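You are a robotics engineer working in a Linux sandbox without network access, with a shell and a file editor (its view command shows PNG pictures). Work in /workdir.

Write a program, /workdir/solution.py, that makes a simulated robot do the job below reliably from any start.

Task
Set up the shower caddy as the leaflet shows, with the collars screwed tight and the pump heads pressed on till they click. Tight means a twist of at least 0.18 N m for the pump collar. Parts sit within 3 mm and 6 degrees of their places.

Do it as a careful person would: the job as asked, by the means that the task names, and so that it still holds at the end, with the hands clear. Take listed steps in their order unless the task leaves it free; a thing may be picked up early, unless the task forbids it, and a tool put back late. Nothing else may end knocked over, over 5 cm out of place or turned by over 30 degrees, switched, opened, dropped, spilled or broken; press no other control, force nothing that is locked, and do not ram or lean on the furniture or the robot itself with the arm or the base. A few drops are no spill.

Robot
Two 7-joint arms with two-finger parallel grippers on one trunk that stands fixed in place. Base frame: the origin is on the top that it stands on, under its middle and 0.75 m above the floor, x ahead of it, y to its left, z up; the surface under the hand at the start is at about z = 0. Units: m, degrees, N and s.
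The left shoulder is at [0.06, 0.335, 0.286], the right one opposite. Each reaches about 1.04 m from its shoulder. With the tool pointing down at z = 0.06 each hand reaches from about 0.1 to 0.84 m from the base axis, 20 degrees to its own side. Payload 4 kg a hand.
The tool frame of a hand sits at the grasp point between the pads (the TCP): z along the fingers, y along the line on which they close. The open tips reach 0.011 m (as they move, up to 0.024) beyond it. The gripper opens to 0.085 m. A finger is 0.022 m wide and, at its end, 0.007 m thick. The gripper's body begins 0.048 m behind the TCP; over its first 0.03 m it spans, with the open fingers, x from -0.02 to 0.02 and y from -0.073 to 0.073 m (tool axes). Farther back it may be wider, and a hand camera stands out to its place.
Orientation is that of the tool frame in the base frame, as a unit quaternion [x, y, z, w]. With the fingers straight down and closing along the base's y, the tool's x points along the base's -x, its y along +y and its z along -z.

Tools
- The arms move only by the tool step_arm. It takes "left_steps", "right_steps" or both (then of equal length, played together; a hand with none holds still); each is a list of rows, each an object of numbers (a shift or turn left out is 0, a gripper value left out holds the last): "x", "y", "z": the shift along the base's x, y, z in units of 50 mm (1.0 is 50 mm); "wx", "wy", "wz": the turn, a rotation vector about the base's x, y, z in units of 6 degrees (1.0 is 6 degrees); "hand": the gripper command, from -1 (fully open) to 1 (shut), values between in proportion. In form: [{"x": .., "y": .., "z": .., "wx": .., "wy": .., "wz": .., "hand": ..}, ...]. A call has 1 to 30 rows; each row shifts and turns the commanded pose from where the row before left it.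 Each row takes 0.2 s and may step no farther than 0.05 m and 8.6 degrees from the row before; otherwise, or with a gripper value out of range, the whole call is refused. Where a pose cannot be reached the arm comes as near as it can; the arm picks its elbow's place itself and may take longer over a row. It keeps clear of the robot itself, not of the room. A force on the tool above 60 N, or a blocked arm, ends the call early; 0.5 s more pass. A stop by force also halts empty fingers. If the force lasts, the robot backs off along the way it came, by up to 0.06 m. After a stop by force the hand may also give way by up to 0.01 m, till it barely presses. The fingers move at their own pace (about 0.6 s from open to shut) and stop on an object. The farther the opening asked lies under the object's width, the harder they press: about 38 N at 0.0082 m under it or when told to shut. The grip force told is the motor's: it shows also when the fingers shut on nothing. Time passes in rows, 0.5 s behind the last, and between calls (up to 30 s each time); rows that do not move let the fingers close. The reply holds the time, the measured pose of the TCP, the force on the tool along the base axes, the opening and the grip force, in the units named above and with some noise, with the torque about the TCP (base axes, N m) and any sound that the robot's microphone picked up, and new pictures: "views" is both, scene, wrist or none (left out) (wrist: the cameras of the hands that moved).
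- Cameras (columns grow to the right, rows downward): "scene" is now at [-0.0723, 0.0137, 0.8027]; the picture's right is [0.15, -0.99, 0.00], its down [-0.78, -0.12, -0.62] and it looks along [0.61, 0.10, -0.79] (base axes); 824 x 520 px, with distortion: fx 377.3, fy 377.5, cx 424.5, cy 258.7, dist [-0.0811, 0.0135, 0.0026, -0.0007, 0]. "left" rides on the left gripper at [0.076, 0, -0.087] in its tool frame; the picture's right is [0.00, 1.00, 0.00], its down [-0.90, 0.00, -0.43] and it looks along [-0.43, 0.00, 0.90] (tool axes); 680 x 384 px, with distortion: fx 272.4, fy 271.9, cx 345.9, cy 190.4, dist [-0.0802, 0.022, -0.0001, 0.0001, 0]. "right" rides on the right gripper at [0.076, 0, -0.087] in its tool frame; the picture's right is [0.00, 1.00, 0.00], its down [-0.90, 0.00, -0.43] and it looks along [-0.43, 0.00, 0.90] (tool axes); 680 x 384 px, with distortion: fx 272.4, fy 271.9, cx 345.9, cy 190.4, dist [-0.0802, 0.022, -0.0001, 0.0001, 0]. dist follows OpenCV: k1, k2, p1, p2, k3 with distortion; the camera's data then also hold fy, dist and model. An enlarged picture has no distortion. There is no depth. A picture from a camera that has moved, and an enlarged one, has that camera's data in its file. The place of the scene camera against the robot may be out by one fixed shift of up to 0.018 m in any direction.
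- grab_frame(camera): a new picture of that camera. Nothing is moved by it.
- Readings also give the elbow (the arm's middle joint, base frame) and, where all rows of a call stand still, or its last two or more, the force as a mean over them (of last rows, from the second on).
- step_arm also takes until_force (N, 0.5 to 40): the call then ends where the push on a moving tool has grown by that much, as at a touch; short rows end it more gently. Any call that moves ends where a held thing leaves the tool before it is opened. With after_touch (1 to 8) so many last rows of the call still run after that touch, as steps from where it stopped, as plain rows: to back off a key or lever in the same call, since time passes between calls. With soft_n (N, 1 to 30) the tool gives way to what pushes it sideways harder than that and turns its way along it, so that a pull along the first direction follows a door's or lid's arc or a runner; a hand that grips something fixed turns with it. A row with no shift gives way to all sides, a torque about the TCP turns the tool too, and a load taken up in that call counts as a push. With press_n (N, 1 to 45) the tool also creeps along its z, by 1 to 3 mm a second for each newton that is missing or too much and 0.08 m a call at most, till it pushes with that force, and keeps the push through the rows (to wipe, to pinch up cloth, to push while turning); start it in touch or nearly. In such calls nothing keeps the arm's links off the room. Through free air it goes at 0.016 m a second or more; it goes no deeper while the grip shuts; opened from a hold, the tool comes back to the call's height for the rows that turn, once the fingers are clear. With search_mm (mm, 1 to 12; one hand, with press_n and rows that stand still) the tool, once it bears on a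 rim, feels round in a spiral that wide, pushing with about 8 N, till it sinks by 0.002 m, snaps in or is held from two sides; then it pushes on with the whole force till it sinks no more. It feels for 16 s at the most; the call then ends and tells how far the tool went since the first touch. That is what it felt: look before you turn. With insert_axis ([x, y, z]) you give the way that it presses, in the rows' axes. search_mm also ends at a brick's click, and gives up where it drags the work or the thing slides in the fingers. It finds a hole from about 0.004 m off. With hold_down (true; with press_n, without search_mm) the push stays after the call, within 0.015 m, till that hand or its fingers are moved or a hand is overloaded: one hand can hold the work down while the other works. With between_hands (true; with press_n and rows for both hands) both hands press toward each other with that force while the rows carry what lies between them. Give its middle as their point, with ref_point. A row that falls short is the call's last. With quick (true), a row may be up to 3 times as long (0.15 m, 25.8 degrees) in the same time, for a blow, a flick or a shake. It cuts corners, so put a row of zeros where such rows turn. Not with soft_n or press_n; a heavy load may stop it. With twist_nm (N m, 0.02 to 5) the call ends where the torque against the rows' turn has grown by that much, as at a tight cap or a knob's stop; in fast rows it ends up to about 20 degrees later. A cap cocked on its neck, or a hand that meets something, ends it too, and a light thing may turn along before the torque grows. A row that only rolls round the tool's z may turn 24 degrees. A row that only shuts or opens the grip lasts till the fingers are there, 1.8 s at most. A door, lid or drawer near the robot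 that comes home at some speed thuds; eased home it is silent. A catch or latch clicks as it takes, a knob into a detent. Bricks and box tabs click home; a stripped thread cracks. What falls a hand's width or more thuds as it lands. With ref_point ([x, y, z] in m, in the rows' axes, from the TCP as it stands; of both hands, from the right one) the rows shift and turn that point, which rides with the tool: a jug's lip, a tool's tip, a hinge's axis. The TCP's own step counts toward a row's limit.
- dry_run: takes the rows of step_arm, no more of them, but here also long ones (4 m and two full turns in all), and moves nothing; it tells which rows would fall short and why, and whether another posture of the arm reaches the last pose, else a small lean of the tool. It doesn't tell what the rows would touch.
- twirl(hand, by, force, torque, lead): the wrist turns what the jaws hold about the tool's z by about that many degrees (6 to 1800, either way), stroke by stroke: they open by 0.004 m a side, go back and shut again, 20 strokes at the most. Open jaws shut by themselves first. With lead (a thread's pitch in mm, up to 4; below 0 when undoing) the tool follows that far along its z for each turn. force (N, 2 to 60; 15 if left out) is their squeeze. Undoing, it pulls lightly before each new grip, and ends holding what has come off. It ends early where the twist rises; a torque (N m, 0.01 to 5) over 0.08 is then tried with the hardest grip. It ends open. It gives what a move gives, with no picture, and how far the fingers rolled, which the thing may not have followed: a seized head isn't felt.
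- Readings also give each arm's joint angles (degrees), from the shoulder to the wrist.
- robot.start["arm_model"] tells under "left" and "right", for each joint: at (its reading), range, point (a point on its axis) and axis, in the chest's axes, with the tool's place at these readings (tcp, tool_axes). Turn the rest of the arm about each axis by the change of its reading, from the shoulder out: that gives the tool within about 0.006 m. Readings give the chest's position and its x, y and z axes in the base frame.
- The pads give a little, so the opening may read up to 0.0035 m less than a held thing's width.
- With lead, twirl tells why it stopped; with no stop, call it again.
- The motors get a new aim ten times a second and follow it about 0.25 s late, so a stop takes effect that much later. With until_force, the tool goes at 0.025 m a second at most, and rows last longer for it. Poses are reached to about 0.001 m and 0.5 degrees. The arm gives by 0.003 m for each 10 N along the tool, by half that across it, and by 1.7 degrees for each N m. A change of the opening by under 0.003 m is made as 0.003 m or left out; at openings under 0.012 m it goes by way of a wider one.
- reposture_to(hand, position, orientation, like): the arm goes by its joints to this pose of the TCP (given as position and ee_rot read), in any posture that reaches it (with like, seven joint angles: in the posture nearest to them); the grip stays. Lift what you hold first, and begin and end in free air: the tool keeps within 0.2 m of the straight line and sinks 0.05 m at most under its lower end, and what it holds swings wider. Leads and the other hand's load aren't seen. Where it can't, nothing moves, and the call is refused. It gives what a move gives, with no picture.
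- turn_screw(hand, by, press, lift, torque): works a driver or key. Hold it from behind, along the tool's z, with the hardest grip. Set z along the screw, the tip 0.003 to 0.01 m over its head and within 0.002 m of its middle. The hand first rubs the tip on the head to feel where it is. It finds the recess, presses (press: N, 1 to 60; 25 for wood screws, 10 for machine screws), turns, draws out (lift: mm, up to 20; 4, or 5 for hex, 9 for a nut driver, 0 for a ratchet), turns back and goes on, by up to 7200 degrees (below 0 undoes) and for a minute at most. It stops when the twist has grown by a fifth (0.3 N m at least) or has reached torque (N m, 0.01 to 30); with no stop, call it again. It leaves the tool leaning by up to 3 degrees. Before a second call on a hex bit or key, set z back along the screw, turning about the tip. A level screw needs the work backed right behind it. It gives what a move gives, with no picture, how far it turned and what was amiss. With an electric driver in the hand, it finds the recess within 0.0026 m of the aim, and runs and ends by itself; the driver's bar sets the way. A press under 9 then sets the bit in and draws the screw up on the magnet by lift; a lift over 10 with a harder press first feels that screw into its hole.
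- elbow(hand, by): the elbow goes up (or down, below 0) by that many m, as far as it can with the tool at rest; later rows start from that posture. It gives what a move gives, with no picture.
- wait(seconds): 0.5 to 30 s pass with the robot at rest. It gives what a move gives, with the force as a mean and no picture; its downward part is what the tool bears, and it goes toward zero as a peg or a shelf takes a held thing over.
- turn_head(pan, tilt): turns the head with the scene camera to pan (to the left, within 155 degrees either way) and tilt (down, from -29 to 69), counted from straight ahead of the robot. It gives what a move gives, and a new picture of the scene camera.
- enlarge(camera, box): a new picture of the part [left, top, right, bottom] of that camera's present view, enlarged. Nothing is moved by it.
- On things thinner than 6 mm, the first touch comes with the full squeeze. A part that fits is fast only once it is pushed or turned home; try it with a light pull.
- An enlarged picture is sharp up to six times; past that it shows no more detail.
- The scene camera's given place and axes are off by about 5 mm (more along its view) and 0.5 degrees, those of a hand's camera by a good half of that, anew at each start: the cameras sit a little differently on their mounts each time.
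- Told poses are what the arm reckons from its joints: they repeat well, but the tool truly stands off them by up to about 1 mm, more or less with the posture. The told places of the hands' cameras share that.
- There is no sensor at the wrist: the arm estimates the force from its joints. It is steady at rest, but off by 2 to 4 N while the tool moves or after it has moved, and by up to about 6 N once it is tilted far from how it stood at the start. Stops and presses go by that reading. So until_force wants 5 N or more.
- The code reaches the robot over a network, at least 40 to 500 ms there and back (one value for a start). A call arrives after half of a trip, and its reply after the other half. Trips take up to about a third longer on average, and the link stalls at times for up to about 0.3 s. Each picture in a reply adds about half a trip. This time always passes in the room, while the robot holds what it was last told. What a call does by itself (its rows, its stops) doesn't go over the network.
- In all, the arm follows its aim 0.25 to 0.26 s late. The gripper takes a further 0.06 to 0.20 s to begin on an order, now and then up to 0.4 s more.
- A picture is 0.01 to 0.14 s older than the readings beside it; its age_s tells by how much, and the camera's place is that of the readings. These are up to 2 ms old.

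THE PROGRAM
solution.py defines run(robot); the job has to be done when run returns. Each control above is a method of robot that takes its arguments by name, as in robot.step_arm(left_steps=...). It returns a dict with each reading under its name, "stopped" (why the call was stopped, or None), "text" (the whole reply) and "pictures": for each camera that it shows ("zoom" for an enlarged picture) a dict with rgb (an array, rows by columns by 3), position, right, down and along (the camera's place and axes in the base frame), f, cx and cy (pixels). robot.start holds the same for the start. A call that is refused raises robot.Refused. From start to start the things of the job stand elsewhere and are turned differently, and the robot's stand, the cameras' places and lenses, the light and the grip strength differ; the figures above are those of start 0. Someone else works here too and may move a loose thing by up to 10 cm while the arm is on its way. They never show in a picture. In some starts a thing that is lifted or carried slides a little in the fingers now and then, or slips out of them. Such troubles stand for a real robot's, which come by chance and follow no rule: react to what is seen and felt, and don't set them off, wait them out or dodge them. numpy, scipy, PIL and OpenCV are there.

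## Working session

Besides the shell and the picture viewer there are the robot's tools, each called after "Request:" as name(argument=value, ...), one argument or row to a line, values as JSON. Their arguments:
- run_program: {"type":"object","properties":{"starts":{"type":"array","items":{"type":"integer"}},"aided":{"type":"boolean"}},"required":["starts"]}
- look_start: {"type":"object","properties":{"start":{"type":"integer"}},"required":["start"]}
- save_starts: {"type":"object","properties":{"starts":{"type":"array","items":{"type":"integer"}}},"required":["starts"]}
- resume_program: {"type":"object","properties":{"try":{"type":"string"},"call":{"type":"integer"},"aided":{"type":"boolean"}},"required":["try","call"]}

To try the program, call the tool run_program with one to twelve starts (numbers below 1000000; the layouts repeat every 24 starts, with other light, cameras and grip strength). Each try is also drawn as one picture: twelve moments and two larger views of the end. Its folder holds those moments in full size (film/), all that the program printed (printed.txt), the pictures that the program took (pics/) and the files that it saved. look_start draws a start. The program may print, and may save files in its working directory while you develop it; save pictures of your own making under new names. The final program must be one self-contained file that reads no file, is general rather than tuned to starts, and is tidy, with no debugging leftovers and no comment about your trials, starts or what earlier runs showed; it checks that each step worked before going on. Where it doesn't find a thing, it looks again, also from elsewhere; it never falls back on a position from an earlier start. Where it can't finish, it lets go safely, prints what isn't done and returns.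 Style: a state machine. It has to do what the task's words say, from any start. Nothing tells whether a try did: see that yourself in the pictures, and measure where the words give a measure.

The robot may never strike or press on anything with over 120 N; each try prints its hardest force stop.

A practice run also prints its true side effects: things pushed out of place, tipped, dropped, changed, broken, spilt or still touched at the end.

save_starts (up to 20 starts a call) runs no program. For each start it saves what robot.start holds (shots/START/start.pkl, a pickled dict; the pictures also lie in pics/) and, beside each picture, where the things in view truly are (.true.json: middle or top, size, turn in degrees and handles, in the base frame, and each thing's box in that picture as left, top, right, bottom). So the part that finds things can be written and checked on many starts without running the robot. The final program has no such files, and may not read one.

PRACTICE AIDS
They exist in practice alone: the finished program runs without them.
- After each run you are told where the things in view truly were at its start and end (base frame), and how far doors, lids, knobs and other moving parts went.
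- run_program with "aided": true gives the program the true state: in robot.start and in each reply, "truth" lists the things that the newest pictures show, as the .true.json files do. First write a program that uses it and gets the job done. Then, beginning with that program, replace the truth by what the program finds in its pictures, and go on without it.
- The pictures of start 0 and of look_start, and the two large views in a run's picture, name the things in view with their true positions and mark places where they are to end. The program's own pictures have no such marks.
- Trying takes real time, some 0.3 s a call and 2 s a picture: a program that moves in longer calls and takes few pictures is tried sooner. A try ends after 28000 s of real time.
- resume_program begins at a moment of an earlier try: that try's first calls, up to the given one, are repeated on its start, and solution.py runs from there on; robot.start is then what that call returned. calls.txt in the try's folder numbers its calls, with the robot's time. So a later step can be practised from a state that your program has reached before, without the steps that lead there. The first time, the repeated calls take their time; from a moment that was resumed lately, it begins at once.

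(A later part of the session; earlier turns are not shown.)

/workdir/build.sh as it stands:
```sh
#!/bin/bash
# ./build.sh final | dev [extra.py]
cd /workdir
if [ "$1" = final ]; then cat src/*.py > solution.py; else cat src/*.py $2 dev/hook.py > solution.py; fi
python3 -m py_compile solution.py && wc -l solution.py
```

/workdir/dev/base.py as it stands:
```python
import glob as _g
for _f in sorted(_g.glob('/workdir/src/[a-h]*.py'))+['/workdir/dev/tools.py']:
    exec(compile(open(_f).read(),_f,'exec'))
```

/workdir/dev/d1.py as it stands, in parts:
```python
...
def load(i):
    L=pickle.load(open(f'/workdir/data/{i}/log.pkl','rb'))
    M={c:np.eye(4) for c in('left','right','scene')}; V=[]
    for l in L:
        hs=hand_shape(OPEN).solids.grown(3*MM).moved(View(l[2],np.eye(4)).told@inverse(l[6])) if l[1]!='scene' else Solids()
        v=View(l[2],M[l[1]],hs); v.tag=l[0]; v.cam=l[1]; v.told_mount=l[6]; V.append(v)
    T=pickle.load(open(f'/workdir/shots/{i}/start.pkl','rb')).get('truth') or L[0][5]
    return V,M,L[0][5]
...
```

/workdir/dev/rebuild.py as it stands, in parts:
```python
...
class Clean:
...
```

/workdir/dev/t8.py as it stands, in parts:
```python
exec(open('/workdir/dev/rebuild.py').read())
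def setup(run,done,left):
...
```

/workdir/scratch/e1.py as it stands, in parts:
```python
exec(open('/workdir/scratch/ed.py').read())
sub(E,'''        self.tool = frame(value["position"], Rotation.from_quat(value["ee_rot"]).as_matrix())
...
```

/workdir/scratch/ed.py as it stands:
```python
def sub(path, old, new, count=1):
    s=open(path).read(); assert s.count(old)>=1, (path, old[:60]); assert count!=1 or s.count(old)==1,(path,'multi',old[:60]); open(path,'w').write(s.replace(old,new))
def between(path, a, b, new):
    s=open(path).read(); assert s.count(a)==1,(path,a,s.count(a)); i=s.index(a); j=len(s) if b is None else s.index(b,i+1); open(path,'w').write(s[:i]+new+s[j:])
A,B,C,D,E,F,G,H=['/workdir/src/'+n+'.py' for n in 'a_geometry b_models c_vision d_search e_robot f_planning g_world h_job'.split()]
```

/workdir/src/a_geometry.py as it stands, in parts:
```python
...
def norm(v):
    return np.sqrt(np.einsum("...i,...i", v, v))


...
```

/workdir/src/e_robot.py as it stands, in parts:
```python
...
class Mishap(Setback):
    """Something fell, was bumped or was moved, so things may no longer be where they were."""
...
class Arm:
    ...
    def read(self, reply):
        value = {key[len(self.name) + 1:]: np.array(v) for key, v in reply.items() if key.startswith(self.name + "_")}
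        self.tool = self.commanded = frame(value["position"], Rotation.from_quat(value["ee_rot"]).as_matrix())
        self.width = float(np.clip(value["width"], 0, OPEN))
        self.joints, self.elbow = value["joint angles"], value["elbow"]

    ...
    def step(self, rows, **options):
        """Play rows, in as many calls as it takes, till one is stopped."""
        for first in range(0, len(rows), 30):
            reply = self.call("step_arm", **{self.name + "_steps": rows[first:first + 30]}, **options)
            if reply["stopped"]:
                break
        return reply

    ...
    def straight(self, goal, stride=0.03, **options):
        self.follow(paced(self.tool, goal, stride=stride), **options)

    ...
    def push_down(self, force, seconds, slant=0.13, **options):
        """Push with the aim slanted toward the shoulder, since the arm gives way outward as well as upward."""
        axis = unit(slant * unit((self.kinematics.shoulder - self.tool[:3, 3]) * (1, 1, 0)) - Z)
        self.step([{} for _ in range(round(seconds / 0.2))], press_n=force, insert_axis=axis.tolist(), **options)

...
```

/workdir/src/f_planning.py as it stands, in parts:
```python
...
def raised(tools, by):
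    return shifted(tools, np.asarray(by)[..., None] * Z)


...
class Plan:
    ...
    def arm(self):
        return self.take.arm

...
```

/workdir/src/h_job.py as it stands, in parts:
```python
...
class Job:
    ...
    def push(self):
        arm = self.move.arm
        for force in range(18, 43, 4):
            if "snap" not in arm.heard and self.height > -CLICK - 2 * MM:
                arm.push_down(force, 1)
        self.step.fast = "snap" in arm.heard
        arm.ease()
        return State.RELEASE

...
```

```bash
cd /workdir; wc -l runs/044_start123/log.txt; grep -v "sight \(teal plate\|purple plate\|orange plate\|dish\|grid\|soap\|brush\|collar\)" runs/044_start123/log.txt | cut -c1-190 | head -120
```

```text
108 runs/044_start123/log.txt
[0 0s] STATE survey
[2 924s] STATE recover
[3 925s]   grip 0 w=0.0
[3 925s] STATE take_stock
[7 929s]   sight caddy #[5, 6, 7] d[-0.2, -0.1, -0.4] r[-0.0, -0.1, 0.0] p0.82 (0.81:1.4/0.76:0.1/0.82:1.0) c0.28 TRUE[0.6, -1.2, -0.7] t0 y-14.0
[7 929s]   sight head #[5, 6, 7] d[0.6, 0.3, 0.3] r[-1.0, -0.1, -0.6] p0.68 (0.69:1.7/0.00:0.0/0.61:0.8) c0.46
[7 929s]   sight head #[5, 6, 7] d[-1.0, 0.6, -0.3] r[0.3, -0.5, -0.3] p0.81 (0.79:1.3/0.78:1.6/0.00:0.0) c0.71 TRUE[0.9, -1.8, 0.5] t0 y90.0
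[9 934s]   note head [521.8, -21.7, 19.4] y165.4 t180.0 p0.82 c0.83 s3.49
[11 940s]   look [0.51, -0.02, 0.01] #11 eye [0.49, 0.07, 0.24] 7s
[13 943s]   look [0.51, -0.02, 0.01] #13 eye [0.64, -0.02, 0.21] 4s
[14 943s]   note head [521.2, -22.1, 19.4] y164.5 t180.0 p0.63 c0.80 s3.63
[14 943s]   SOUGHT head True 24s
[14 943s] == head left cost 0.5 lean 0 w 24 open 0.04/0.04 from [528.5, 196.4, 22.0] y0.1 t0.0 cpu 0s real 1339s
[19 954s]   sight head #[18, 19] d[-1.9, -0.1, 0.2] r[0.0, -0.1, 0.1] p0.79 (0.74:1.5/0.80:1.6) c0.77 TRUE[1.7, -1.3, 0.1] t0 y90.0
[20 958s]   feel met=False tool [526.9, 196.0, 50.3] y0.1 t179.8 part  F[0.8, 0.4, 1.4]
[21 960s]   grip 0 w=0.0236
[27 968s]   held head #[26, 27] firm p0.71 loose p0.75 [-0.7, -0.1, 0.6] [-0.1, -0.9, 0.6] firm (0.75:1.4/0.49:0.5) TRUE[0.5, -1.7, 0.5] t0 y-13.0
[27 968s]   sight caddy #[26] d[-0.1, -0.1, 0.2] r[-0.0, 0.0, -0.1] p0.81 (0.81:0.4) c0.00 TRUE[0.7, -1.0, -1.5] t0 y-14.0
[27 968s]   sight purple bottle #[26] d[0.3, -0.1, 0.2] r[-0.0, 0.0, 0.7] p0.85 (0.85:0.6) c0.61 TRUE[0.6, -0.9, 0.1] t0 y78.0
[27 968s] STATE aim
[29 968s]   sight head #[28] d[0.3, -0.1, 0.0] r[0.0, 0.0, 0.0] p0.77 (0.77:1.4) c0.52 TRUE[0.2, -1.6, 0.4] t0 y-13.0
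[29 968s]   sight tube #[28] d[0.1, -0.0, 0.0] r[0.0, 0.0, 0.0] p0.61 (0.61:0.3) c-0.34 UNFIT TRUE[-0.5, -1.9, -1.4] t0 y62.0
[29 968s]   sight head #[29] d[-0.1, -0.8, -1.2] r[0.0, -0.0, -0.0] p0.74 (0.74:0.5) c0.42 TRUE[0.6, -0.9, 1.7] t0 y-13.0
[29 968s]   sight tube #[29] d[-0.1, -0.7, -0.4] r[0.0, -0.0, 0.0] p0.52 (0.52:0.3) c-0.23 TRUE[-0.3, -1.2, -0.9] t0 y62.0
[30 973s]   feel met=False tool [446.0, -72.6, 186.9] y-103.3 t179.9 part [446.1, -72.1, 158.4] y-103.5 t0.0 F[-0.9, 0.3, -0.9]
[31 975s]     step_arm left {'until_force': 6} stopped in row 5 (left hand): FORCE as the tool got F [-0.3, -0.5, -2.2] w 0.0236
[31 975s]   feel met=True tool [446.3, -73.0, 179.9] y-103.3 t179.9 part [446.5, -72.6, 151.4] y-103.5 t0.2 F[-0.3, -0.5, -2.2]
[32 977s]   push (18, 1) {} tool [446.0, -72.6, 174.8] y-103.2 t179.1 part [446.5, -72.5, 146.3] y-103.4 t1.0 F[0.3, 0.3, 14.4] M[0.1, -0.08, 0.25] w0.0236 TRUE[0.2, -1.2, 0.9] t1 y-13.0
[33 979s]     step_arm left {'press_n': 22, 'insert_axis': [-0.08872879944402191, 0.09352185167555475, -0.9916556173432378]} heard: snap F [-0.7, 2.4, 23.0] w 0.0236
[33 979s]   push (22, 1) {} tool [446.2, -72.6, 173.1] y-103.4 t179.1 part [446.7, -72.5, 144.6] y-103.6 t1.0 F[-0.7, 2.4, 23.0] M[0.16, 0.1, 0.21] w0.0236 TRUE[-0.0, -1.2, 0.6] t1 y-13.0
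[34 981s]   push (2, 1.8, 0.18) {} tool [446.3, -72.6, 173.1] y-103.3 t179.8 part [446.5, -72.2, 144.6] y-103.5 t0.3 F[1.1, 0.4, 2.4] M[-0.04, -0.01, 0.21] w0.0236 TRUE[0.0, -1.4, 0.6] t1 y-
[35 983s]   grip 0.04 w=0.0404
[38 984s]   sight head #[37, 38] d[0.3, 0.5, -0.3] r[0.7, -0.3, -1.0] p0.71 (0.75:1.5/0.57:0.9) c0.35 TRUE[0.3, -2.0, 1.3] t0 y-14.0
[39 996s] SETBACK head in plan : there is no way to it from where the arms stood
[39 996s] STATE recover
[39 996s] STATE drag
[43 1020s]   sight head #[42, 43] d[0.2, -0.2, 0.4] r[0.2, 0.2, 0.6] p0.73 (0.74:1.9/0.68:1.4) c0.72
[44 1024s]     step_arm left {'until_force': 6} stopped in row 10 (left hand): FORCE as the tool got F [1.6, 0.8, -0.7] w 0.0032
[44 1024s]   feel met=True tool [511.4, -18.4, 45.0] y28.3 t159.8 part  F[1.6, 0.8, -0.7]
[46 1029s] SETBACK head in drag : it had to be slid along
[46 1029s] STATE recover
[46 1029s] STATE take_stock
[50 1033s]   sight caddy #[48, 49, 50] d[0.1, 0.1, -0.5] r[-0.0, -0.0, 0.1] p0.82 (0.82:1.4/0.76:0.1/0.82:1.0) c0.40 TRUE[0.7, -1.2, -0.7] t0 y-14.0
[50 1033s]   sight head #[48, 49, 50] d[0.5, 0.4, 0.4] r[-0.3, -0.4, -0.9] p0.68 (0.68:1.7/0.00:0.0/0.60:0.8) c0.44
[50 1033s]   sight head #[48, 49, 50] d[-0.1, -0.6, -0.4] r[-0.1, -1.3, -0.6] p0.78 (0.75:1.7/0.00:0.0/0.77:1.3) c0.29 TRUE[0.8, -1.1, 1.2] t0 y-14.0
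[52 1039s]   look [0.5, 0.02, 0.01] #52 eye [0.5, 0.0, 0.25] 5s
[54 1042s]   look [0.5, 0.02, 0.01] #54 eye [0.63, 0.13, 0.18] 3s
[55 1042s]   note head [505.3, 18.4, 19.4] y164.6 t180.0 p0.74 c0.86 s4.01
[55 1042s]   SOUGHT head True 11s
[55 1042s] == head right cost 3.2 lean 166 w 19 open 0.035/0.031 THEN left cost 3.2 lean 0 w 24 open 0.036/0.04 from [505.3, 18.4, 19.4] y164.6 t180.0 cpu 8s real 1511s
[61 1063s]   sight head #[60, 61] d[0.5, 0.1, 0.0] r[-0.1, -0.1, 0.7] p0.78 (0.75:2.1/0.77:2.1) c0.79
[62 1067s]   feel met=False tool [505.6, 18.4, 35.7] y-14.6 t166.1 part  F[-0.6, -0.8, 0.1]
[63 1069s]   grip 0 w=0.0188
[67 1078s]     elbow right {'by': 0.06397858497463826}  F [-0.7, 0.8, 0.0] w 0.018
[67 1078s] STATE offer
[69 1078s]   held head #[68, 69] firm p0.37 loose p0.52 [-1.5, -1.3, 0.2] [2.0, 0.9, -5.4] SLID (0.54:1.2/0.47:1.5)
[71 1084s]   look [0.6, -0.15, 0.27] #71 eye [0.64, 0.04, 0.46] 8s
[73 1089s]   look [0.6, -0.15, 0.27] #73 eye [0.42, -0.15, 0.46] 7s
[75 1095s]     reposture_to left {}  F [0.3, -0.1, -1.7] w 0.0848
[75 1095s]   held head #[68, 69, 71, 73] firm p0.46 loose p0.54 [-0.0, 0.7, 0.7] [1.2, 0.0, -9.2] SLID (0.35:1.2/0.55:1.3/0.56:1.6/0.57:1.5)
[77 1105s]     elbow left {'by': 0.06868918068135554}  F [4.5, -1.8, -5.0] w 0.0364
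[80 1106s]   sight head #[79, 80] d[0.5, -0.6, -1.3] r[-1.5, -8.1, 0.6] p0.73 (0.77:1.4/0.65:1.5) c0.80
[81 1111s]   feel met=False tool [609.3, -122.2, 256.5] y163.5 t79.7 part  F[4.2, -0.2, -5.5]
[82 1113s]   grip 0 w=0.024
[83 1114s]   grip 0.031 w=0.0308
[87 1126s]     elbow left {'by': 0.0620201655497058}  F [0.3, 1.3, -2.5] w 0.024
[89 1126s]   held head #[88, 89] firm p0.68 loose p0.77 [-1.8, 0.2, 0.8] [-0.7, -0.9, 0.3] SLID (0.77:1.3/0.67:0.7)
[89 1126s]   sight caddy #[88] d[-0.1, 0.1, -0.2] r[0.0, 0.1, -0.0] p0.84 (0.84:0.6) c0.18 TRUE[0.7, -1.3, -1.0] t0 y-14.0
[89 1126s]   sight orange bottle #[88] d[0.2, -0.1, 0.2] r[-0.0, 0.0, 0.6] p0.83 (0.83:0.6) c0.37 TRUE[0.6, -1.5, 0.1] t0 y78.0
[92 1130s]   held head #[91, 92] firm p0.77 loose p0.78 [0.7, -0.3, -0.3] [0.5, 0.5, 0.9] firm (0.77:1.4/0.67:0.6)
[92 1130s]   sight caddy #[91] d[0.2, 0.0, -0.3] r[0.0, 0.1, -0.0] p0.83 (0.83:0.6) c0.20 TRUE[0.5, -1.3, -1.0] t0 y-14.0
[92 1130s]   sight orange bottle #[91] d[0.2, -0.2, 0.2] r[-0.0, 0.0, 0.6] p0.84 (0.84:0.6) c0.52 TRUE[0.5, -1.5, 0.1] t0 y78.0
[92 1130s] STATE aim
[94 1130s]   sight head #[93] d[0.0, -0.0, -0.2] r[0.0, 0.0, -0.0] p0.76 (0.76:1.3) c0.47
[94 1130s]   sight tube #[93] d[0.5, -0.1, 0.6] r[0.0, 0.0, -0.0] p0.66 (0.66:0.3) c-0.30 TRUE[0.0, -0.4, -2.0] t0 y35.0
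[94 1130s]   sight head #[94] d[-0.2, -1.2, -0.3] r[0.0, -0.0, -0.0] p0.81 (0.81:0.7) c0.69
[94 1130s]   sight tube #[94] d[0.0, 0.2, -0.3] r[-0.0, 0.0, 0.0] p0.58 (0.58:0.6) c-0.25 TRUE[0.5, -0.7, -1.1] t0 y35.0
[95 1134s]   feel met=False tool [520.0, -89.4, 196.6] y-103.1 t179.1 part [520.9, -88.3, 158.4] y-103.4 t0.4 F[1.8, 0.5, -1.2]
[96 1136s]     step_arm left {'until_force': 6} stopped in row 5 (left hand): FORCE as the tool got F [1.0, 1.7, 0.6] w 0.024
[96 1136s]   feel met=True tool [519.4, -89.3, 189.9] y-103.1 t178.7 part [520.2, -88.6, 151.7] y-103.4 t0.2 F[1.0, 1.7, 0.6]
[97 1138s]   push (18, 1) {} tool [519.1, -88.6, 187.5] y-103.1 t178.1 part [520.3, -88.2, 149.3] y-103.4 t0.9 F[-0.9, 3.7, 16.1] M[-0.11, 0.0, 0.08] w0.024
[98 1140s]   push (22, 1) {} tool [519.6, -88.5, 186.5] y-103.1 t177.8 part [520.9, -88.2, 148.3] y-103.4 t1.1 F[-2.7, 4.6, 22.5] M[-0.04, 0.05, 0.09] w0.024
[99 1142s]   push (26, 1) {} tool [519.1, -88.4, 185.7] y-103.2 t177.5 part [520.6, -88.2, 147.5] y-103.5 t1.5 F[-2.0, 3.7, 26.7] M[-0.03, -0.02, 0.1] w0.024
[100 1143s]     step_arm left {'press_n': 30, 'insert_axis': [-0.0948316170984215, 0.08732755000628553, -0.9916556173432378]} heard: snap F [-1.2, 3.0, 29.8] w 0.024
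[100 1143s]   push (30, 1) {} tool [519.4, -89.0, 181.4] y-103.2 t177.1 part [521.1, -89.0, 143.2] y-103.5 t1.9 F[-1.2, 3.0, 29.8] M[-0.06, -0.1, 0.05] w0.024
[101 1146s]   push (2, 1.8, 0.18) {} tool [519.4, -89.5, 181.7] y-103.1 t178.5 part [520.4, -88.8, 143.5] y-103.4 t0.5 F[1.4, 1.7, 2.7] M[-0.12, -0.15, 0.09] w0.024
[102 1147s]   grip 0.04 w=0.0404
[105 1149s]   sight head #[104, 105] d[0.4, 0.7, 0.4] r[2.0, 1.0, -1.5] p0.71 (0.70:1.5/0.68:1.0) c0.36
[105 1149s] STATE finish
[107 1158s]     reposture_to left {}  F [1.6, 1.5, -1.2] w 0.0404
[107 1158s] END real 1707 cpu 68 MB 371
```

```bash
cd /workdir && cat > scratch/e2.py <<'EOF'
exec(open('/workdir/scratch/ed.py').read())
sub(H,'''        for force in range(18, 43, 4):
            if "snap" not in arm.heard''','''        arm.push_down(18, 1)
        if self.height < -0.015 and "snap" not in arm.heard:
            arm.straight(raised(arm.tool, self.step.entry - self.height), 0.015)
            raise Mishap("there is no stem under it")
        for force in range(22, 43, 4):
            if "snap" not in arm.heard''')
EOF
python3 scratch/e2.py; cat dev/rebuild.py; ls scratch/state_*
```

```text
# rebuild the world of a clean (unlogged) run from its pictures
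import os; os.environ['OMP_NUM_THREADS']='1'
exec(open('/workdir/dev/base.py').read())
import json, pickle, sys, glob, time
sys.path.insert(0,'/workdir/dev'); from shots import index
class FR:
    Refused=KeyError
    def __init__(s,start): s.start=start
def pic(path):
    d=json.load(open(path[:-4]+'.json')); d['rgb']=cv2.imread(path)[...,::-1].copy(); return d
class Clean:
    def __init__(s,run):
        s.run=run; s.idx=index(run); layout=int(run.split('start')[1])%24
        start=pickle.load(open(f'/workdir/shots/{layout}/start.pkl','rb'))
        s.start=start; s.job=job=Job(FR(start)); s.w=job.world; s.rig=job.rig
        for a in s.rig.arms: s.put(a,a.home)
        f=f'/workdir/scratch/state_{run}.pkl'
        if not os.path.exists(f): s.survey(); pickle.dump(([(t.pose,t.sure) for t in s.w.fixtures+s.w.parts],[(c.mount,c.table) for c in s.cams],s.w.table.sides),open(f,'wb'))
        things,cams,sides=pickle.load(open(f,'rb')); w=s.w
        for t,(p,u) in zip(w.fixtures+w.parts,things): t.pose,t.sure=p,u
        for c,(m,t) in zip(s.cams,cams): c.mount[:]=m; c.table=t
        w.tray.shape=tray_shape(); w.unknown=Solids(); w.table=Table.__new__(Table); w.table.sides=sides; job.surveyed=True
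        w.first_view=s.view(5); w.first_view.robot+=solids_of(w.parts)
    @property
    def cams(s): return [s.rig.scene]+[a.camera for a in s.rig.arms]
    def put(s,a,tool): a.tool=tool; a.elbow=a.kinematics.elbows(tool); a.joints=a.kinematics.solve(tool)[0]
    def view(s,n,arm=None,keep=False):
        p=pic([x for x in s.idx if x[0]==n][0][2]); pos=np.array(p['position'])
        if not keep:
            for a in s.rig.arms: s.put(a,a.home)
        if pos[2]>0.7 and pos[0]<0.1: v=View(p,s.rig.scene,s.rig.solids); v.n=n; v.arm=None; return v
        told=View(p,Camera()).told
        if arm is None:
            if s.job.surveyed:
                arm=max(s.rig.arms,key=lambda a:sum(np.prod(edge_support(t.shape,t.pose,[View(p,a.camera)],solids_of(s.w.others(t)))) for t in s.w.others()))
            else: arm=min(s.rig.arms,key=lambda a:posture_cost(a.kinematics,(told@inverse(a.told_mount))[None])[0])
        s.put(arm,told@inverse(arm.told_mount)); v=View(p,arm.camera,s.rig.solids); v.n=n; v.arm=arm; return v
    def survey(s):
        ns=[x[0] for x in s.idx]; scene=[i for i,x in enumerate(s.idx) if i>6 and json.load(open(x[2][:-4]+'.json'))['position'][2]>0.7]
        ns=ns[:scene[0]-1]; head,extra,tail=ns[:14],ns[14:-10],ns[-10:]; q=head+tail; w=s.w
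        s.rig.overview=lambda:s.view(q.pop(0)); s.rig.glance=lambda p:s.view(q.pop(0)); s.rig.shoot=lambda a,p:s.view(q.pop(0),a)
        def look(m,r,d,sl,arms=None,**k):
            if arms: w.views.append(s.view(q.pop(0),arms[0]))
            elif extra: w.views.append(s.view(extra.pop(0)))
        w.look=look; w.survey_fixtures(); w.survey_parts()
    def done(s,count,order=None):
        for st in s.job.steps[:count]:
            st.part=[p for p in s.job.loose_parts if p.name==st.kind.name][0]; s.w.placed.append(st.part)
            st.part.pose=s.w.caddy.pose@st.seat; st.fast=bool(st.fastening); st.done=True; st.part.sure=True
def P(p): return 'None' if p is None else f"{(p[:3,3]*1000).round(1).tolist()} y{heading(p[:3,0]):.1f} t{angle_between(p[:3,2],Z):.1f}"
def F(f): return f and f'{P(f.pose)} p{f.support:.2f} c{f.colour:.2f} e{f.edge:.2f} s{f.score:.2f} seen{f.seen:.1f}'
if __name__=='__main__' and len(sys.argv)>1 and sys.argv[0].endswith('rebuild.py'):
    c=Clean(sys.argv[1])
    for t in c.w.fixtures[:4]+[p for p in c.w.parts if p.name in('head','orange bottle')]: print(t.name,P(t.pose),t.sure)
scratch/state_039_start123.pkl
scratch/state_039_start124.pkl
scratch/state_039_start125.pkl
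```

```bash
cd /workdir && ls shots/3/pics | head; cat > dev/t10.py <<'EOF'
exec(open('/workdir/dev/rebuild.py').read().split("if __name__")[0])
for run in sys.argv[1:]:
    try: c=Clean(run)
    except Exception as e: print(run,'ERR',repr(e)); continue
    lay=int(run.split('start')[1])%24; T=[]
    for f in glob.glob(f'/workdir/shots/{lay}/pics/*.true.json'):
        d=json.load(open(f)); T+=d if isinstance(d,list) else [x for v in d.values() if isinstance(v,list) for x in v if isinstance(x,dict)]
    bad=[]
    for t in {tuple(t['centre']):t for t in T if 'centre' in t}.values():
        c_=[norm(p.middle-t['centre']) for p in c.w.fixtures+c.w.parts if p.pose is not None and p.name.split()[-1]==t['name'].split()[-1]]
        if not c_ or min(c_)>0.005: bad.append((t['name'],round(min(c_,default=1),3)))
    print(run,'unsure',[p.name+('?' if p.pose is None else '') for p in c.w.parts if not p.sure],'bad',bad,flush=True)
EOF
R=($(ls runs | grep "^03[789]" | grep -v "12[345]")); echo ${#R[@]}
(python3 dev/t10.py ${R[@]:0:9} > scratch/t10a.txt 2>&1 &) ; timeout 570 python3 dev/t10.py ${R[@]:9} > scratch/t10b.txt 2>&1; cat scratch/t10a.txt scratch/t10b.txt
```

```text
000_left.json
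000_left.png
000_left.true.json
000_right.json
000_right.png
000_right.true.json
000_scene.json
000_scene.png
000_scene.true.json
18
037_start106 unsure [] bad []
037_start107 unsure [] bad []
037_start108 unsure [] bad []
037_start109 unsure [] bad []
037_start110 unsure [] bad []
037_start111 unsure [] bad []
037_start112 unsure [] bad []
038_start113 unsure [] bad []
038_start114 unsure [] bad []
038_start115 unsure [] bad []
038_start116 unsure [] bad []
038_start117 unsure [] bad []
038_start118 unsure [] bad []
038_start119 unsure [] bad []
039_start120 unsure [] bad []
039_start121 unsure [] bad []
039_start122 unsure [] bad []
039_start129 unsure ['collar?', 'collar?', 'brush'] bad []
```

```bash
cd /workdir && python3 -c "
import json;d=json.load(open('shots/3/pics/000_scene.true.json'));print(type(d),len(d),str(d)[:200])"; ./build.sh final && python3 dev/unused.py; cp solution.py scratch/final_v2.py; grep -n "open(\|pickle\|truth" solution.py; awk 'length>125' solution.py | wc -l
```

```text
<class 'dict'> 2 {'time_s': 0.0, 'things': [{'name': 'shower caddy', 'centre': [0.495, -0.1, 0.015], 'size': [0.336, 0.108, 0.03], 'yaw': -14.0, 'tilt': 0, 'foot_top_z': [0.0, 0.03], 'box': [399, 191, 458, 309]}, {'na
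2975 solution.py
unused: []
long []
0
```

Request:
run_program(
  starts=[126,127,128,130,131,132,133],
)

```text
start 126: the program ran to its end; ended at 1369 s after 519 calls; force stops 0; side effects: none; picture: runs/045_start126/film.png
truly, at the start (base frame, m): shower caddy middle [0.49, -0.066, 0.015], turned 131.0 degrees; refill bottle middle [0.68, -0.335, 0.068], turned 135.0 degrees; pump tube middle [0.267, 0.06, 0.084], turned 130.0 degrees; name plate middle [0.68, -0.229, 0.021], turned 135.0 degrees; refill bottle middle [0.627, -0.281, 0.068], turned 135.0 degrees; pump tube middle [0.219, 0.118, 0.084], turned 130.0 degrees; name plate middle [0.786, -0.335, 0.021], turned 135.0 degrees; refill bottle middle [0.733, -0.388, 0.068], turned 135.0 degrees; pump tube middle [0.17, 0.175, 0.084], turned 130.0 degrees; name plate middle [0.733, -0.282, 0.021], turned 135.0 degrees; drip dish middle [0.85, -0.272, 0.023], turned 135.0 degrees; soap grid middle [0.793, -0.215, 0.02], turned 135.0 degrees; olive soap middle [0.739, -0.105, 0.021], turned -138.0 degrees; hand brush middle [0.368, 0.243, 0.054], turned 130.0 degrees; pump collar middle [0.341, 0.087, 0.019], turned 16.0 degrees; pump head middle [0.371, 0.147, 0.032], turned 130.0 degrees
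truly, at the end (base frame, m): shower caddy middle [0.49, -0.066, 0.015], turned 132.0 degrees; refill bottle middle [0.563, -0.172, 0.064], turned -138.0 degrees; pump tube middle [0.514, -0.116, 0.086], turned 104.0 degrees; name plate middle [0.602, -0.138, 0.035], turned -49.0 degrees; refill bottle middle [0.513, -0.116, 0.064], turned 42.0 degrees; pump tube middle [0.563, -0.172, 0.086], turned 74.0 degrees; name plate middle [0.551, -0.082, 0.035], turned -48.0 degrees; refill bottle middle [0.464, -0.06, 0.064], turned 132.0 degrees; pump tube middle [0.464, -0.06, 0.086], turned 31.0 degrees; name plate middle [0.502, -0.025, 0.035], turned -48.0 degrees; drip dish middle [0.405, 0.03, 0.033], turned -48.0 degrees; soap grid middle [0.405, 0.03, 0.045], turned 132.0 degrees; olive soap middle [0.405, 0.03, 0.063], turned -50.0 degrees; hand brush middle [0.43, -0.022, 0.052], turned 132.0 degrees; pump collar middle [0.563, -0.172, 0.115], turned -29.0 degrees; pump head middle [0.571, -0.165, 0.155], turned 132.0 degrees
the caddy is set up

start 127: the program ran to its end; ended at 1898 s after 635 calls; force stops 0; side effects: none; picture: runs/045_start127/film.png
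truly, at the start (base frame, m): shower caddy middle [0.483, -0.065, 0.015], turned -38.0 degrees; refill bottle middle [0.405, -0.37, 0.068], turned 90.0 degrees; pump tube middle [0.4, 0.199, 0.084], turned 88.0 degrees; name plate middle [0.48, -0.295, 0.021], turned 90.0 degrees; refill bottle middle [0.405, -0.295, 0.068], turned 90.0 degrees; pump tube middle [0.403, 0.274, 0.084], turned 88.0 degrees; name plate middle [0.48, -0.445, 0.021], turned 90.0 degrees; refill bottle middle [0.367, -0.467, 0.068], turned 18.0 degrees; pump tube middle [0.406, 0.349, 0.084], turned 88.0 degrees; name plate middle [0.48, -0.37, 0.021], turned 90.0 degrees; drip dish middle [0.556, -0.491, 0.022], turned 76.0 degrees; soap grid middle [0.57, -0.365, 0.02], turned 90.0 degrees; olive soap middle [0.547, -0.277, 0.023], turned -144.0 degrees; hand brush middle [0.611, 0.332, 0.054], turned -141.0 degrees; pump collar middle [0.611, 0.22, 0.019], turned -32.0 degrees; pump head middle [0.536, 0.194, 0.032], turned 88.0 degrees
truly, at the end (base frame, m): shower caddy middle [0.482, -0.064, 0.015], turned -38.0 degrees; refill bottle middle [0.391, 0.027, 0.064], turned -128.0 degrees; pump tube middle [0.39, 0.027, 0.086], turned 83.0 degrees; name plate middle [0.358, -0.013, 0.035], turned 143.0 degrees; refill bottle middle [0.449, -0.019, 0.064], turned 52.0 degrees; pump tube middle [0.45, -0.019, 0.086], turned 70.0 degrees; name plate middle [0.418, -0.059, 0.035], turned -38.0 degrees; refill bottle middle [0.509, -0.066, 0.064], turned -38.0 degrees; pump tube middle [0.508, -0.066, 0.086], turned 56.0 degrees; name plate middle [0.477, -0.106, 0.035], turned -38.0 degrees; drip dish middle [0.583, -0.142, 0.033], turned 142.0 degrees; soap grid middle [0.583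, -0.142, 0.045], turned 142.0 degrees; olive soap middle [0.583, -0.142, 0.063], turned -38.0 degrees; hand brush middle [0.549, -0.097, 0.052], turned 143.0 degrees; pump collar middle [0.391, 0.027, 0.115], turned -18.0 degrees; pump head middle [0.502, -0.074, 0.155], turned -38.0 degrees
collar: there is no way to it from where the arms stood
collar: it had to be slid along
collar: it does not go in
collar: there is no way to it from where the arms stood
collar: there is no way to it
collar: there is no way to carry it
collar: the right arm has no clear way back
the caddy is set up

start 128: the program ran to its end; ended at 1553 s after 601 calls; force stops 0; side effects: none; picture: runs/045_start128/film.png
truly, at the start (base frame, m): shower caddy middle [0.528, -0.038, 0.015], turned 89.0 degrees; refill bottle middle [0.376, -0.401, 0.068], turned -36.0 degrees; pump tube middle [0.405, 0.195, 0.084], turned 90.0 degrees; name plate middle [0.48, -0.295, 0.021], turned 90.0 degrees; refill bottle middle [0.44, -0.172, 0.025], turned -97.0 degrees; pump tube middle [0.405, 0.27, 0.084], turned 90.0 degrees; name plate middle [0.48, -0.445, 0.021], turned 90.0 degrees; refill bottle middle [0.408, -0.509, 0.063], turned 138.0 degrees; pump tube middle [0.405, 0.345, 0.084], turned 90.0 degrees; name plate middle [0.48, -0.37, 0.021], turned 90.0 degrees; drip dish middle [0.542, -0.457, 0.023], turned -160.0 degrees; soap grid middle [0.57, -0.365, 0.02], turned 90.0 degrees; olive soap middle [0.543, -0.266, 0.023], turned -169.0 degrees; hand brush middle [0.338, 0.363, 0.044], turned -22.0 degrees; pump collar middle [0.627, 0.214, 0.019], turned -47.0 degrees; pump head middle [0.54, 0.195, 0.032], turned 90.0 degrees
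truly, at the end (base frame, m): shower caddy middle [0.526, -0.047, 0.015], turned 88.0 degrees; refill bottle middle [0.506, -0.174, 0.064], turned -1.0 degrees; pump tube middle [0.506, -0.174, 0.086], turned 44.0 degrees; name plate middle [0.557, -0.176, 0.035], turned 88.0 degrees; refill bottle middle [0.509, -0.099, 0.064], turned -92.0 degrees; pump tube middle [0.51, -0.099, 0.086], turned 59.0 degrees; name plate middle [0.56, -0.101, 0.035], turned 88.0 degrees; refill bottle middle [0.512, -0.024, 0.064], turned -91.0 degrees; pump tube middle [0.511, -0.025, 0.086], turned 59.0 degrees; name plate middle [0.562, -0.026, 0.035], turned 88.0 degrees; drip dish middle [0.53, 0.081, 0.033], turned -92.0 degrees; soap grid middle [0.531, 0.082, 0.045], turned 88.0 degrees; olive soap middle [0.53, 0.081, 0.063], turned -92.0 degrees; hand brush middle [0.513, 0.027, 0.052], turned 89.0 degrees; pump collar middle [0.506, -0.174, 0.115], turned -107.0 degrees; pump head middle [0.522, -0.025, 0.155], turned 88.0 degrees
purple bottle: the caddy is not where it was
purple bottle: the caddy is not where it was
purple bottle: the caddy is not where it was
purple bottle: the caddy is not where it was
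purple bottle: it had to be put down
the caddy is set up

start 130: the program ran to its end; ended at 1287 s after 525 calls; force stops 0; side effects: none; picture: runs/045_start130/film.png
truly, at the start (base frame, m): shower caddy middle [0.507, -0.035, 0.015], turned -169.0 degrees; refill bottle middle [0.701, -0.303, 0.068], turned 132.0 degrees; pump tube middle [0.29, 0.071, 0.084], turned 135.0 degrees; name plate middle [0.707, -0.197, 0.021], turned 132.0 degrees; refill bottle middle [0.651, -0.247, 0.068], turned 132.0 degrees; pump tube middle [0.237, 0.124, 0.084], turned 135.0 degrees; name plate middle [0.807, -0.309, 0.021], turned 132.0 degrees; refill bottle middle [0.751, -0.359, 0.068], turned 132.0 degrees; pump tube middle [0.184, 0.177, 0.084], turned 135.0 degrees; name plate middle [0.757, -0.253, 0.021], turned 132.0 degrees; drip dish middle [0.874, -0.279, 0.023], turned -82.0 degrees; soap grid middle [0.821, -0.19, 0.02], turned 132.0 degrees; olive soap middle [0.771, -0.134, 0.023], turned 132.0 degrees; hand brush middle [0.301, 0.331, 0.054], turned -72.0 degrees; pump collar middle [0.44, 0.215, 0.019], turned -110.0 degrees; pump head middle [0.386, 0.166, 0.032], turned 135.0 degrees
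truly, at the end (base frame, m): shower caddy middle [0.506, -0.035, 0.015], turned -169.0 degrees; refill bottle middle [0.635, -0.025, 0.064], turned -168.0 degrees; pump tube middle [0.634, -0.025, 0.086], turned 106.0 degrees; name plate middle [0.625, 0.025, 0.035], turned 11.0 degrees; refill bottle middle [0.562, -0.04, 0.064], turned 102.0 degrees; pump tube middle [0.561, -0.039, 0.086], turned 88.0 degrees; name plate middle [0.551, 0.01, 0.035], turned 11.0 degrees; refill bottle middle [0.488, -0.054, 0.064], turned 102.0 degrees; pump tube middle [0.488, -0.055, 0.086], turned 54.0 degrees; name plate middle [0.478, -0.004, 0.035], turned 11.0 degrees; drip dish middle [0.381, -0.06, 0.033], turned 11.0 degrees; soap grid middle [0.381, -0.06, 0.045], turned -169.0 degrees; olive soap middle [0.382, -0.059, 0.063], turned -169.0 degrees; hand brush middle [0.438, -0.064, 0.052], turned -168.0 degrees; pump collar middle [0.635, -0.025, 0.115], turned -153.0 degrees; pump head middle [0.632, -0.015, 0.155], turned -168.0 degrees
grid: it is not where it was
the caddy is set up

start 131: the program ran to its end; ended at 1182 s after 333 calls; force stops 0; side effects: none; picture: runs/045_start131/film.png
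truly, at the start (base frame, m): shower caddy middle [0.512, -0.026, 0.015], turned 137.0 degrees; refill bottle middle [0.373, -0.367, 0.068], turned 60.0 degrees; pump tube middle [0.405, 0.195, 0.084], turned 90.0 degrees; name plate middle [0.48, -0.295, 0.021], turned 90.0 degrees; refill bottle middle [0.384, -0.278, 0.068], turned -102.0 degrees; pump tube middle [0.405, 0.27, 0.084], turned 90.0 degrees; name plate middle [0.48, -0.445, 0.021], turned 90.0 degrees; refill bottle middle [0.339, -0.443, 0.061], turned -85.0 degrees; pump tube middle [0.405, 0.345, 0.084], turned 90.0 degrees; name plate middle [0.48, -0.37, 0.021], turned 90.0 degrees; drip dish middle [0.565, -0.471, 0.023], turned -31.0 degrees; soap grid middle [0.57, -0.365, 0.02], turned 90.0 degrees; olive soap middle [0.609, -0.267, 0.023], turned -20.0 degrees; hand brush middle [0.486, 0.35, 0.054], turned 112.0 degrees; pump collar middle [0.461, 0.183, 0.019], turned 71.0 degrees; pump head middle [0.54, 0.195, 0.032], turned 90.0 degrees
truly, at the end (base frame, m): shower caddy middle [0.512, -0.026, 0.015], turned 137.0 degrees; refill bottle middle [0.595, -0.125, 0.064], turned 138.0 degrees; pump tube middle [0.596, -0.124, 0.086], turned 47.0 degrees; name plate middle [0.48, -0.295, 0.021], turned 90.0 degrees; refill bottle middle [0.541, -0.073, 0.064], turned -132.0 degrees; pump tube middle [0.54, -0.073, 0.086], turned 66.0 degrees; name plate middle [0.48, -0.445, 0.021], turned 90.0 degrees; refill bottle middle [0.486, -0.022, 0.064], turned 47.0 degrees; pump tube middle [0.486, -0.021, 0.087], turned 47.0 degrees; name plate middle [0.48, -0.37, 0.021], turned 90.0 degrees; drip dish middle [0.565, -0.471, 0.023], turned -31.0 degrees; soap grid middle [0.57,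 -0.365, 0.02], turned 90.0 degrees; olive soap middle [0.609, -0.267, 0.023], turned -20.0 degrees; hand brush middle [0.483, 0.349, 0.054], turned 111.0 degrees; pump collar middle [0.595, -0.125, 0.115], turned 177.0 degrees; pump head middle [0.536, 0.194, 0.032], turned 90.0 degrees
collar: it is not where it was
collar: there is no way to it from where the arms stood
collar: it had to be slid along
collar: there is no way to it from where the arms stood
collar: there is no way to move it
collar: there is no way to it from where the arms stood
collar: there is no way to move it
collar: there is no way to it from where the arms stood
collar: there is no way to move it
collar: there is no way to it from where the arms stood
collar: there is no way to move it
collar: there is no way to it from where the arms stood
collar: there is no way to move it
collar: there is no way to it from where the arms stood
not done: collar, head, head, head, teal plate, purple plate, orange plate, dish, grid, soap, brush

start 132: the program ran to its end; ended at 1431 s after 604 calls; force stops 0; side effects: none; picture: runs/045_start132/film.png
truly, at the start (base frame, m): shower caddy middle [0.484, -0.081, 0.015], turned 164.0 degrees; refill bottle middle [0.292, -0.386, 0.025], turned 30.0 degrees; pump tube middle [0.407, 0.189, 0.084], turned 90.0 degrees; name plate middle [0.482, -0.292, 0.021], turned 93.0 degrees; refill bottle middle [0.393, -0.185, 0.025], turned -75.0 degrees; pump tube middle [0.407, 0.264, 0.084], turned 90.0 degrees; name plate middle [0.491, -0.442, 0.021], turned 93.0 degrees; refill bottle middle [0.493, -0.538, 0.025], turned -43.0 degrees; pump tube middle [0.407, 0.339, 0.084], turned 90.0 degrees; name plate middle [0.487,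 -0.367, 0.021], turned 93.0 degrees; drip dish middle [0.559, -0.466, 0.023], turned -16.0 degrees; soap grid middle [0.576, -0.356, 0.02], turned 93.0 degrees; olive soap middle [0.545, -0.258, 0.023], turned 116.0 degrees; hand brush middle [0.601, 0.298, 0.054], turned 32.0 degrees; pump collar middle [0.472, 0.188, 0.019], turned 90.0 degrees; pump head middle [0.542, 0.188, 0.032], turned 90.0 degrees
truly, at the end (base frame, m): shower caddy middle [0.483, -0.082, 0.015], turned 164.0 degrees; refill bottle middle [0.602, -0.131, 0.064], turned -107.0 degrees; pump tube middle [0.602, -0.132, 0.086], turned 44.0 degrees; name plate middle [0.616, -0.082, 0.035], turned -16.0 degrees; refill bottle middle [0.529, -0.111, 0.064], turned -105.0 degrees; pump tube middle [0.529, -0.111, 0.086], turned 62.0 degrees; name plate middle [0.543, -0.062, 0.035], turned 164.0 degrees; refill bottle middle [0.457, -0.09, 0.064], turned -105.0 degrees; pump tube middle [0.457, -0.091, 0.086], turned 46.0 degrees; name plate middle [0.471, -0.041, 0.035], turned 164.0 degrees; drip dish middle [0.36, -0.047, 0.033], turned -16.0 degrees; soap grid middle [0.36, -0.046, 0.045], turned 164.0 degrees; olive soap middle [0.36, -0.047, 0.063], turned 165.0 degrees; hand brush middle [0.408, -0.077, 0.052], turned 166.0 degrees; pump collar middle [0.457, -0.09, 0.115], turned 113.0 degrees; pump head middle [0.605, -0.121, 0.155], turned 164.0 degrees
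purple bottle: the right arm was stopped: stopped in row 5 (right hand): the held thing left the tool; the commanded pose is now the measured one
soap: it is off the middle
brush: the left arm was stopped: stopped in row 6 (left hand): the held thing left the tool; the commanded pose is now the measured one
the caddy is set up

start 133: the program ran to its end; ended at 1192 s after 486 calls; force stops 0; side effects: none; picture: runs/045_start133/film.png
truly, at the start (base frame, m): shower caddy middle [0.49, -0.151, 0.015], turned 2.0 degrees; refill bottle middle [0.4, -0.358, 0.068], turned 88.0 degrees; pump tube middle [0.44, 0.191, 0.084], turned 97.0 degrees; name plate middle [0.478, -0.286, 0.021], turned 88.0 degrees; refill bottle middle [0.393, -0.281, 0.068], turned -17.0 degrees; pump tube middle [0.431, 0.266, 0.084], turned 97.0 degrees; name plate middle [0.472, -0.436, 0.021], turned 88.0 degrees; refill bottle middle [0.397, -0.433, 0.068], turned 88.0 degrees; pump tube middle [0.422, 0.34, 0.084], turned 97.0 degrees; name plate middle [0.475, -0.361, 0.021], turned 88.0 degrees; drip dish middle [0.56, -0.491, 0.021], turned -164.0 degrees; soap grid middle [0.565, -0.36, 0.02], turned 88.0 degrees; olive soap middle [0.644, -0.262, 0.021], turned -65.0 degrees; hand brush middle [0.501, 0.282, 0.054], turned -68.0 degrees; pump collar middle [0.505, 0.219, 0.019], turned -151.0 degrees; pump head middle [0.574, 0.207, 0.032], turned 97.0 degrees
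truly, at the end (base frame, m): shower caddy middle [0.489, -0.151, 0.015], turned 2.0 degrees; refill bottle middle [0.361, -0.14, 0.064], turned -178.0 degrees; pump tube middle [0.361, -0.141, 0.086], turned 75.0 degrees; name plate middle [0.363, -0.191, 0.035], turned 2.0 degrees; refill bottle middle [0.436, -0.137, 0.064], turned 2.0 degrees; pump tube middle [0.436, -0.137, 0.086], turned 79.0 degrees; name plate middle [0.437, -0.189, 0.035], turned 2.0 degrees; refill bottle middle [0.511, -0.135, 0.064], turned 93.0 degrees; pump tube middle [0.511, -0.135, 0.086], turned 50.0 degrees; name plate middle [0.512, -0.186, 0.035], turned 2.0 degrees; drip dish middle [0.617, -0.146, 0.033], turned 2.0 degrees; soap grid middle [0.616, -0.146, 0.045], turned -178.0 degrees; olive soap middle [0.617, -0.146, 0.063], turned 2.0 degrees; hand brush middle [0.562, -0.133, 0.052], turned 1.0 degrees; pump collar middle [0.436, -0.137, 0.115], turned -113.0 degrees; pump head middle [0.437, -0.147, 0.155], turned 2.0 degrees
the caddy is set up
```

```bash
cd /workdir; cat dev/shots.py; cat dev/ends.py; cat runs/045_start131/printed.txt | head -5; tail -130 runs/045_start131/calls.txt | cut -c1-110 | head -60
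```

```text
# python3 dev/shots.py RUN_start first last [cols scale] : the pictures of a clean run between two call numbers
import sys, glob, os, cv2, json
sys.path.insert(0,'scratch'); from sheet import sheet
def index(run):
    calls=[l.split() for l in open(f'runs/{run}/calls.txt')]
    shots=[(int(c[0]),c[1]) for c in calls if c[3] in('enlarge','turn_head','grab_frame')]
    pics=sorted([p for p in glob.glob(f'runs/{run}/pics/*.png') if not os.path.basename(p).startswith('000')],key=lambda p:int(os.path.basename(p).split('_')[0]))
    return [(n,t,p) for (n,t),p in zip(shots,pics)]
if __name__=='__main__':
    run,a,b=sys.argv[1],int(sys.argv[2]),int(sys.argv[3]); cols=int(sys.argv[4]) if len(sys.argv)>4 else 5; W=int(sys.argv[5]) if len(sys.argv)>5 else 300
    sel=[s for s in index(run) if a<=s[0]<=b]
    ims=[]
    for n,t,p in sel:
        i=cv2.imread(p); s=W/max(i.shape[1],i.shape[0]*1.15); ims.append(cv2.resize(i,None,fx=s,fy=s,interpolation=cv2.INTER_AREA))
    sheet(ims,cols,'scratch/o.png',1,[f'{n} {t}s' for n,t,p in sel])
"""ends.py RUN [k]: sheet of the last k pictures of each start -> scratch/o.png"""
import sys,glob,cv2,numpy as np,os
k=int(sys.argv[2]) if len(sys.argv)>2 else 2
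tiles=[]
for d in sorted(glob.glob(f'/workdir/runs/{sys.argv[1]}_*'),key=lambda d:int(d.split('start')[-1])):
    fs=sorted(glob.glob(d+'/pics/*.png'),key=lambda p:int(os.path.basename(p).split('_')[0]))[-k:]
    for f in fs:
        im=cv2.imread(f); s=min(440/im.shape[1],300/im.shape[0]); im=cv2.resize(im,None,fx=s,fy=s,interpolation=cv2.INTER_AREA)
        t=np.zeros((300,440,3),np.uint8); t[:im.shape[0],:im.shape[1]]=im
        cv2.putText(t,d.split('start')[-1],(4,20),0,0.7,(0,255,255),2); tiles.append(t)
while len(tiles)%4: tiles.append(tiles[0]*0)
cv2.imwrite('/workdir/scratch/o.png',np.vstack([np.hstack(tiles[i:i+4]) for i in range(0,len(tiles),4)]))
collar: it is not where it was
collar: there is no way to it from where the arms stood
collar: it had to be slid along
collar: there is no way to it from where the arms stood
collar: there is no way to move it
204 418.6 s step_arm
205 418.7 s enlarge
206 418.8 s enlarge
207 423.7 s step_arm
208 427.2 s step_arm
209 487.3 s twirl
210 488.2 s step_arm
211 489.2 s step_arm
212 529.5 s twirl
213 530.4 s step_arm
214 532.4 s step_arm
215 532.5 s enlarge
216 532.6 s enlarge
217 547.6 s step_arm
218 552.7 s step_arm
219 553.8 s step_arm
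220 554.9 s turn_head
221 555.0 s enlarge
222 555.1 s enlarge
223 558.8 s step_arm
224 560.1 s step_arm
225 561.9 s step_arm
226 563.8 s step_arm
227 567.0 s step_arm
228 568.1 s step_arm
229 568.2 s enlarge
230 568.3 s enlarge
231 570.6 s step_arm
232 574.4 s step_arm
233 575.6 s step_arm
234 576.9 s step_arm
235 577.0 s enlarge
236 577.1 s enlarge
237 579.0 s step_arm
238 582.6 s step_arm
239 633.1 s twirl
240 634.1 s step_arm
241 635.1 s step_arm
242 675.8 s twirl
243 676.8 s step_arm
244 678.8 s step_arm
245 678.8 s enlarge
246 678.9 s enlarge
247 712.7 s step_arm
248 738.0 s step_arm
249 738.9 s step_arm
250 742.3 s step_arm
251 745.3 s step_arm
252 747.3 s elbow
253 748.3 s turn_head
254 748.5 s enlarge
255 748.6 s enlarge
256 751.4 s step_arm
257 754.8 s step_arm
258 756.3 s step_arm
259 758.0 s step_arm
260 763.0 s step_arm
261 763.0 s enlarge
262 763.1 s enlarge
263 763.3 s enlarge
```

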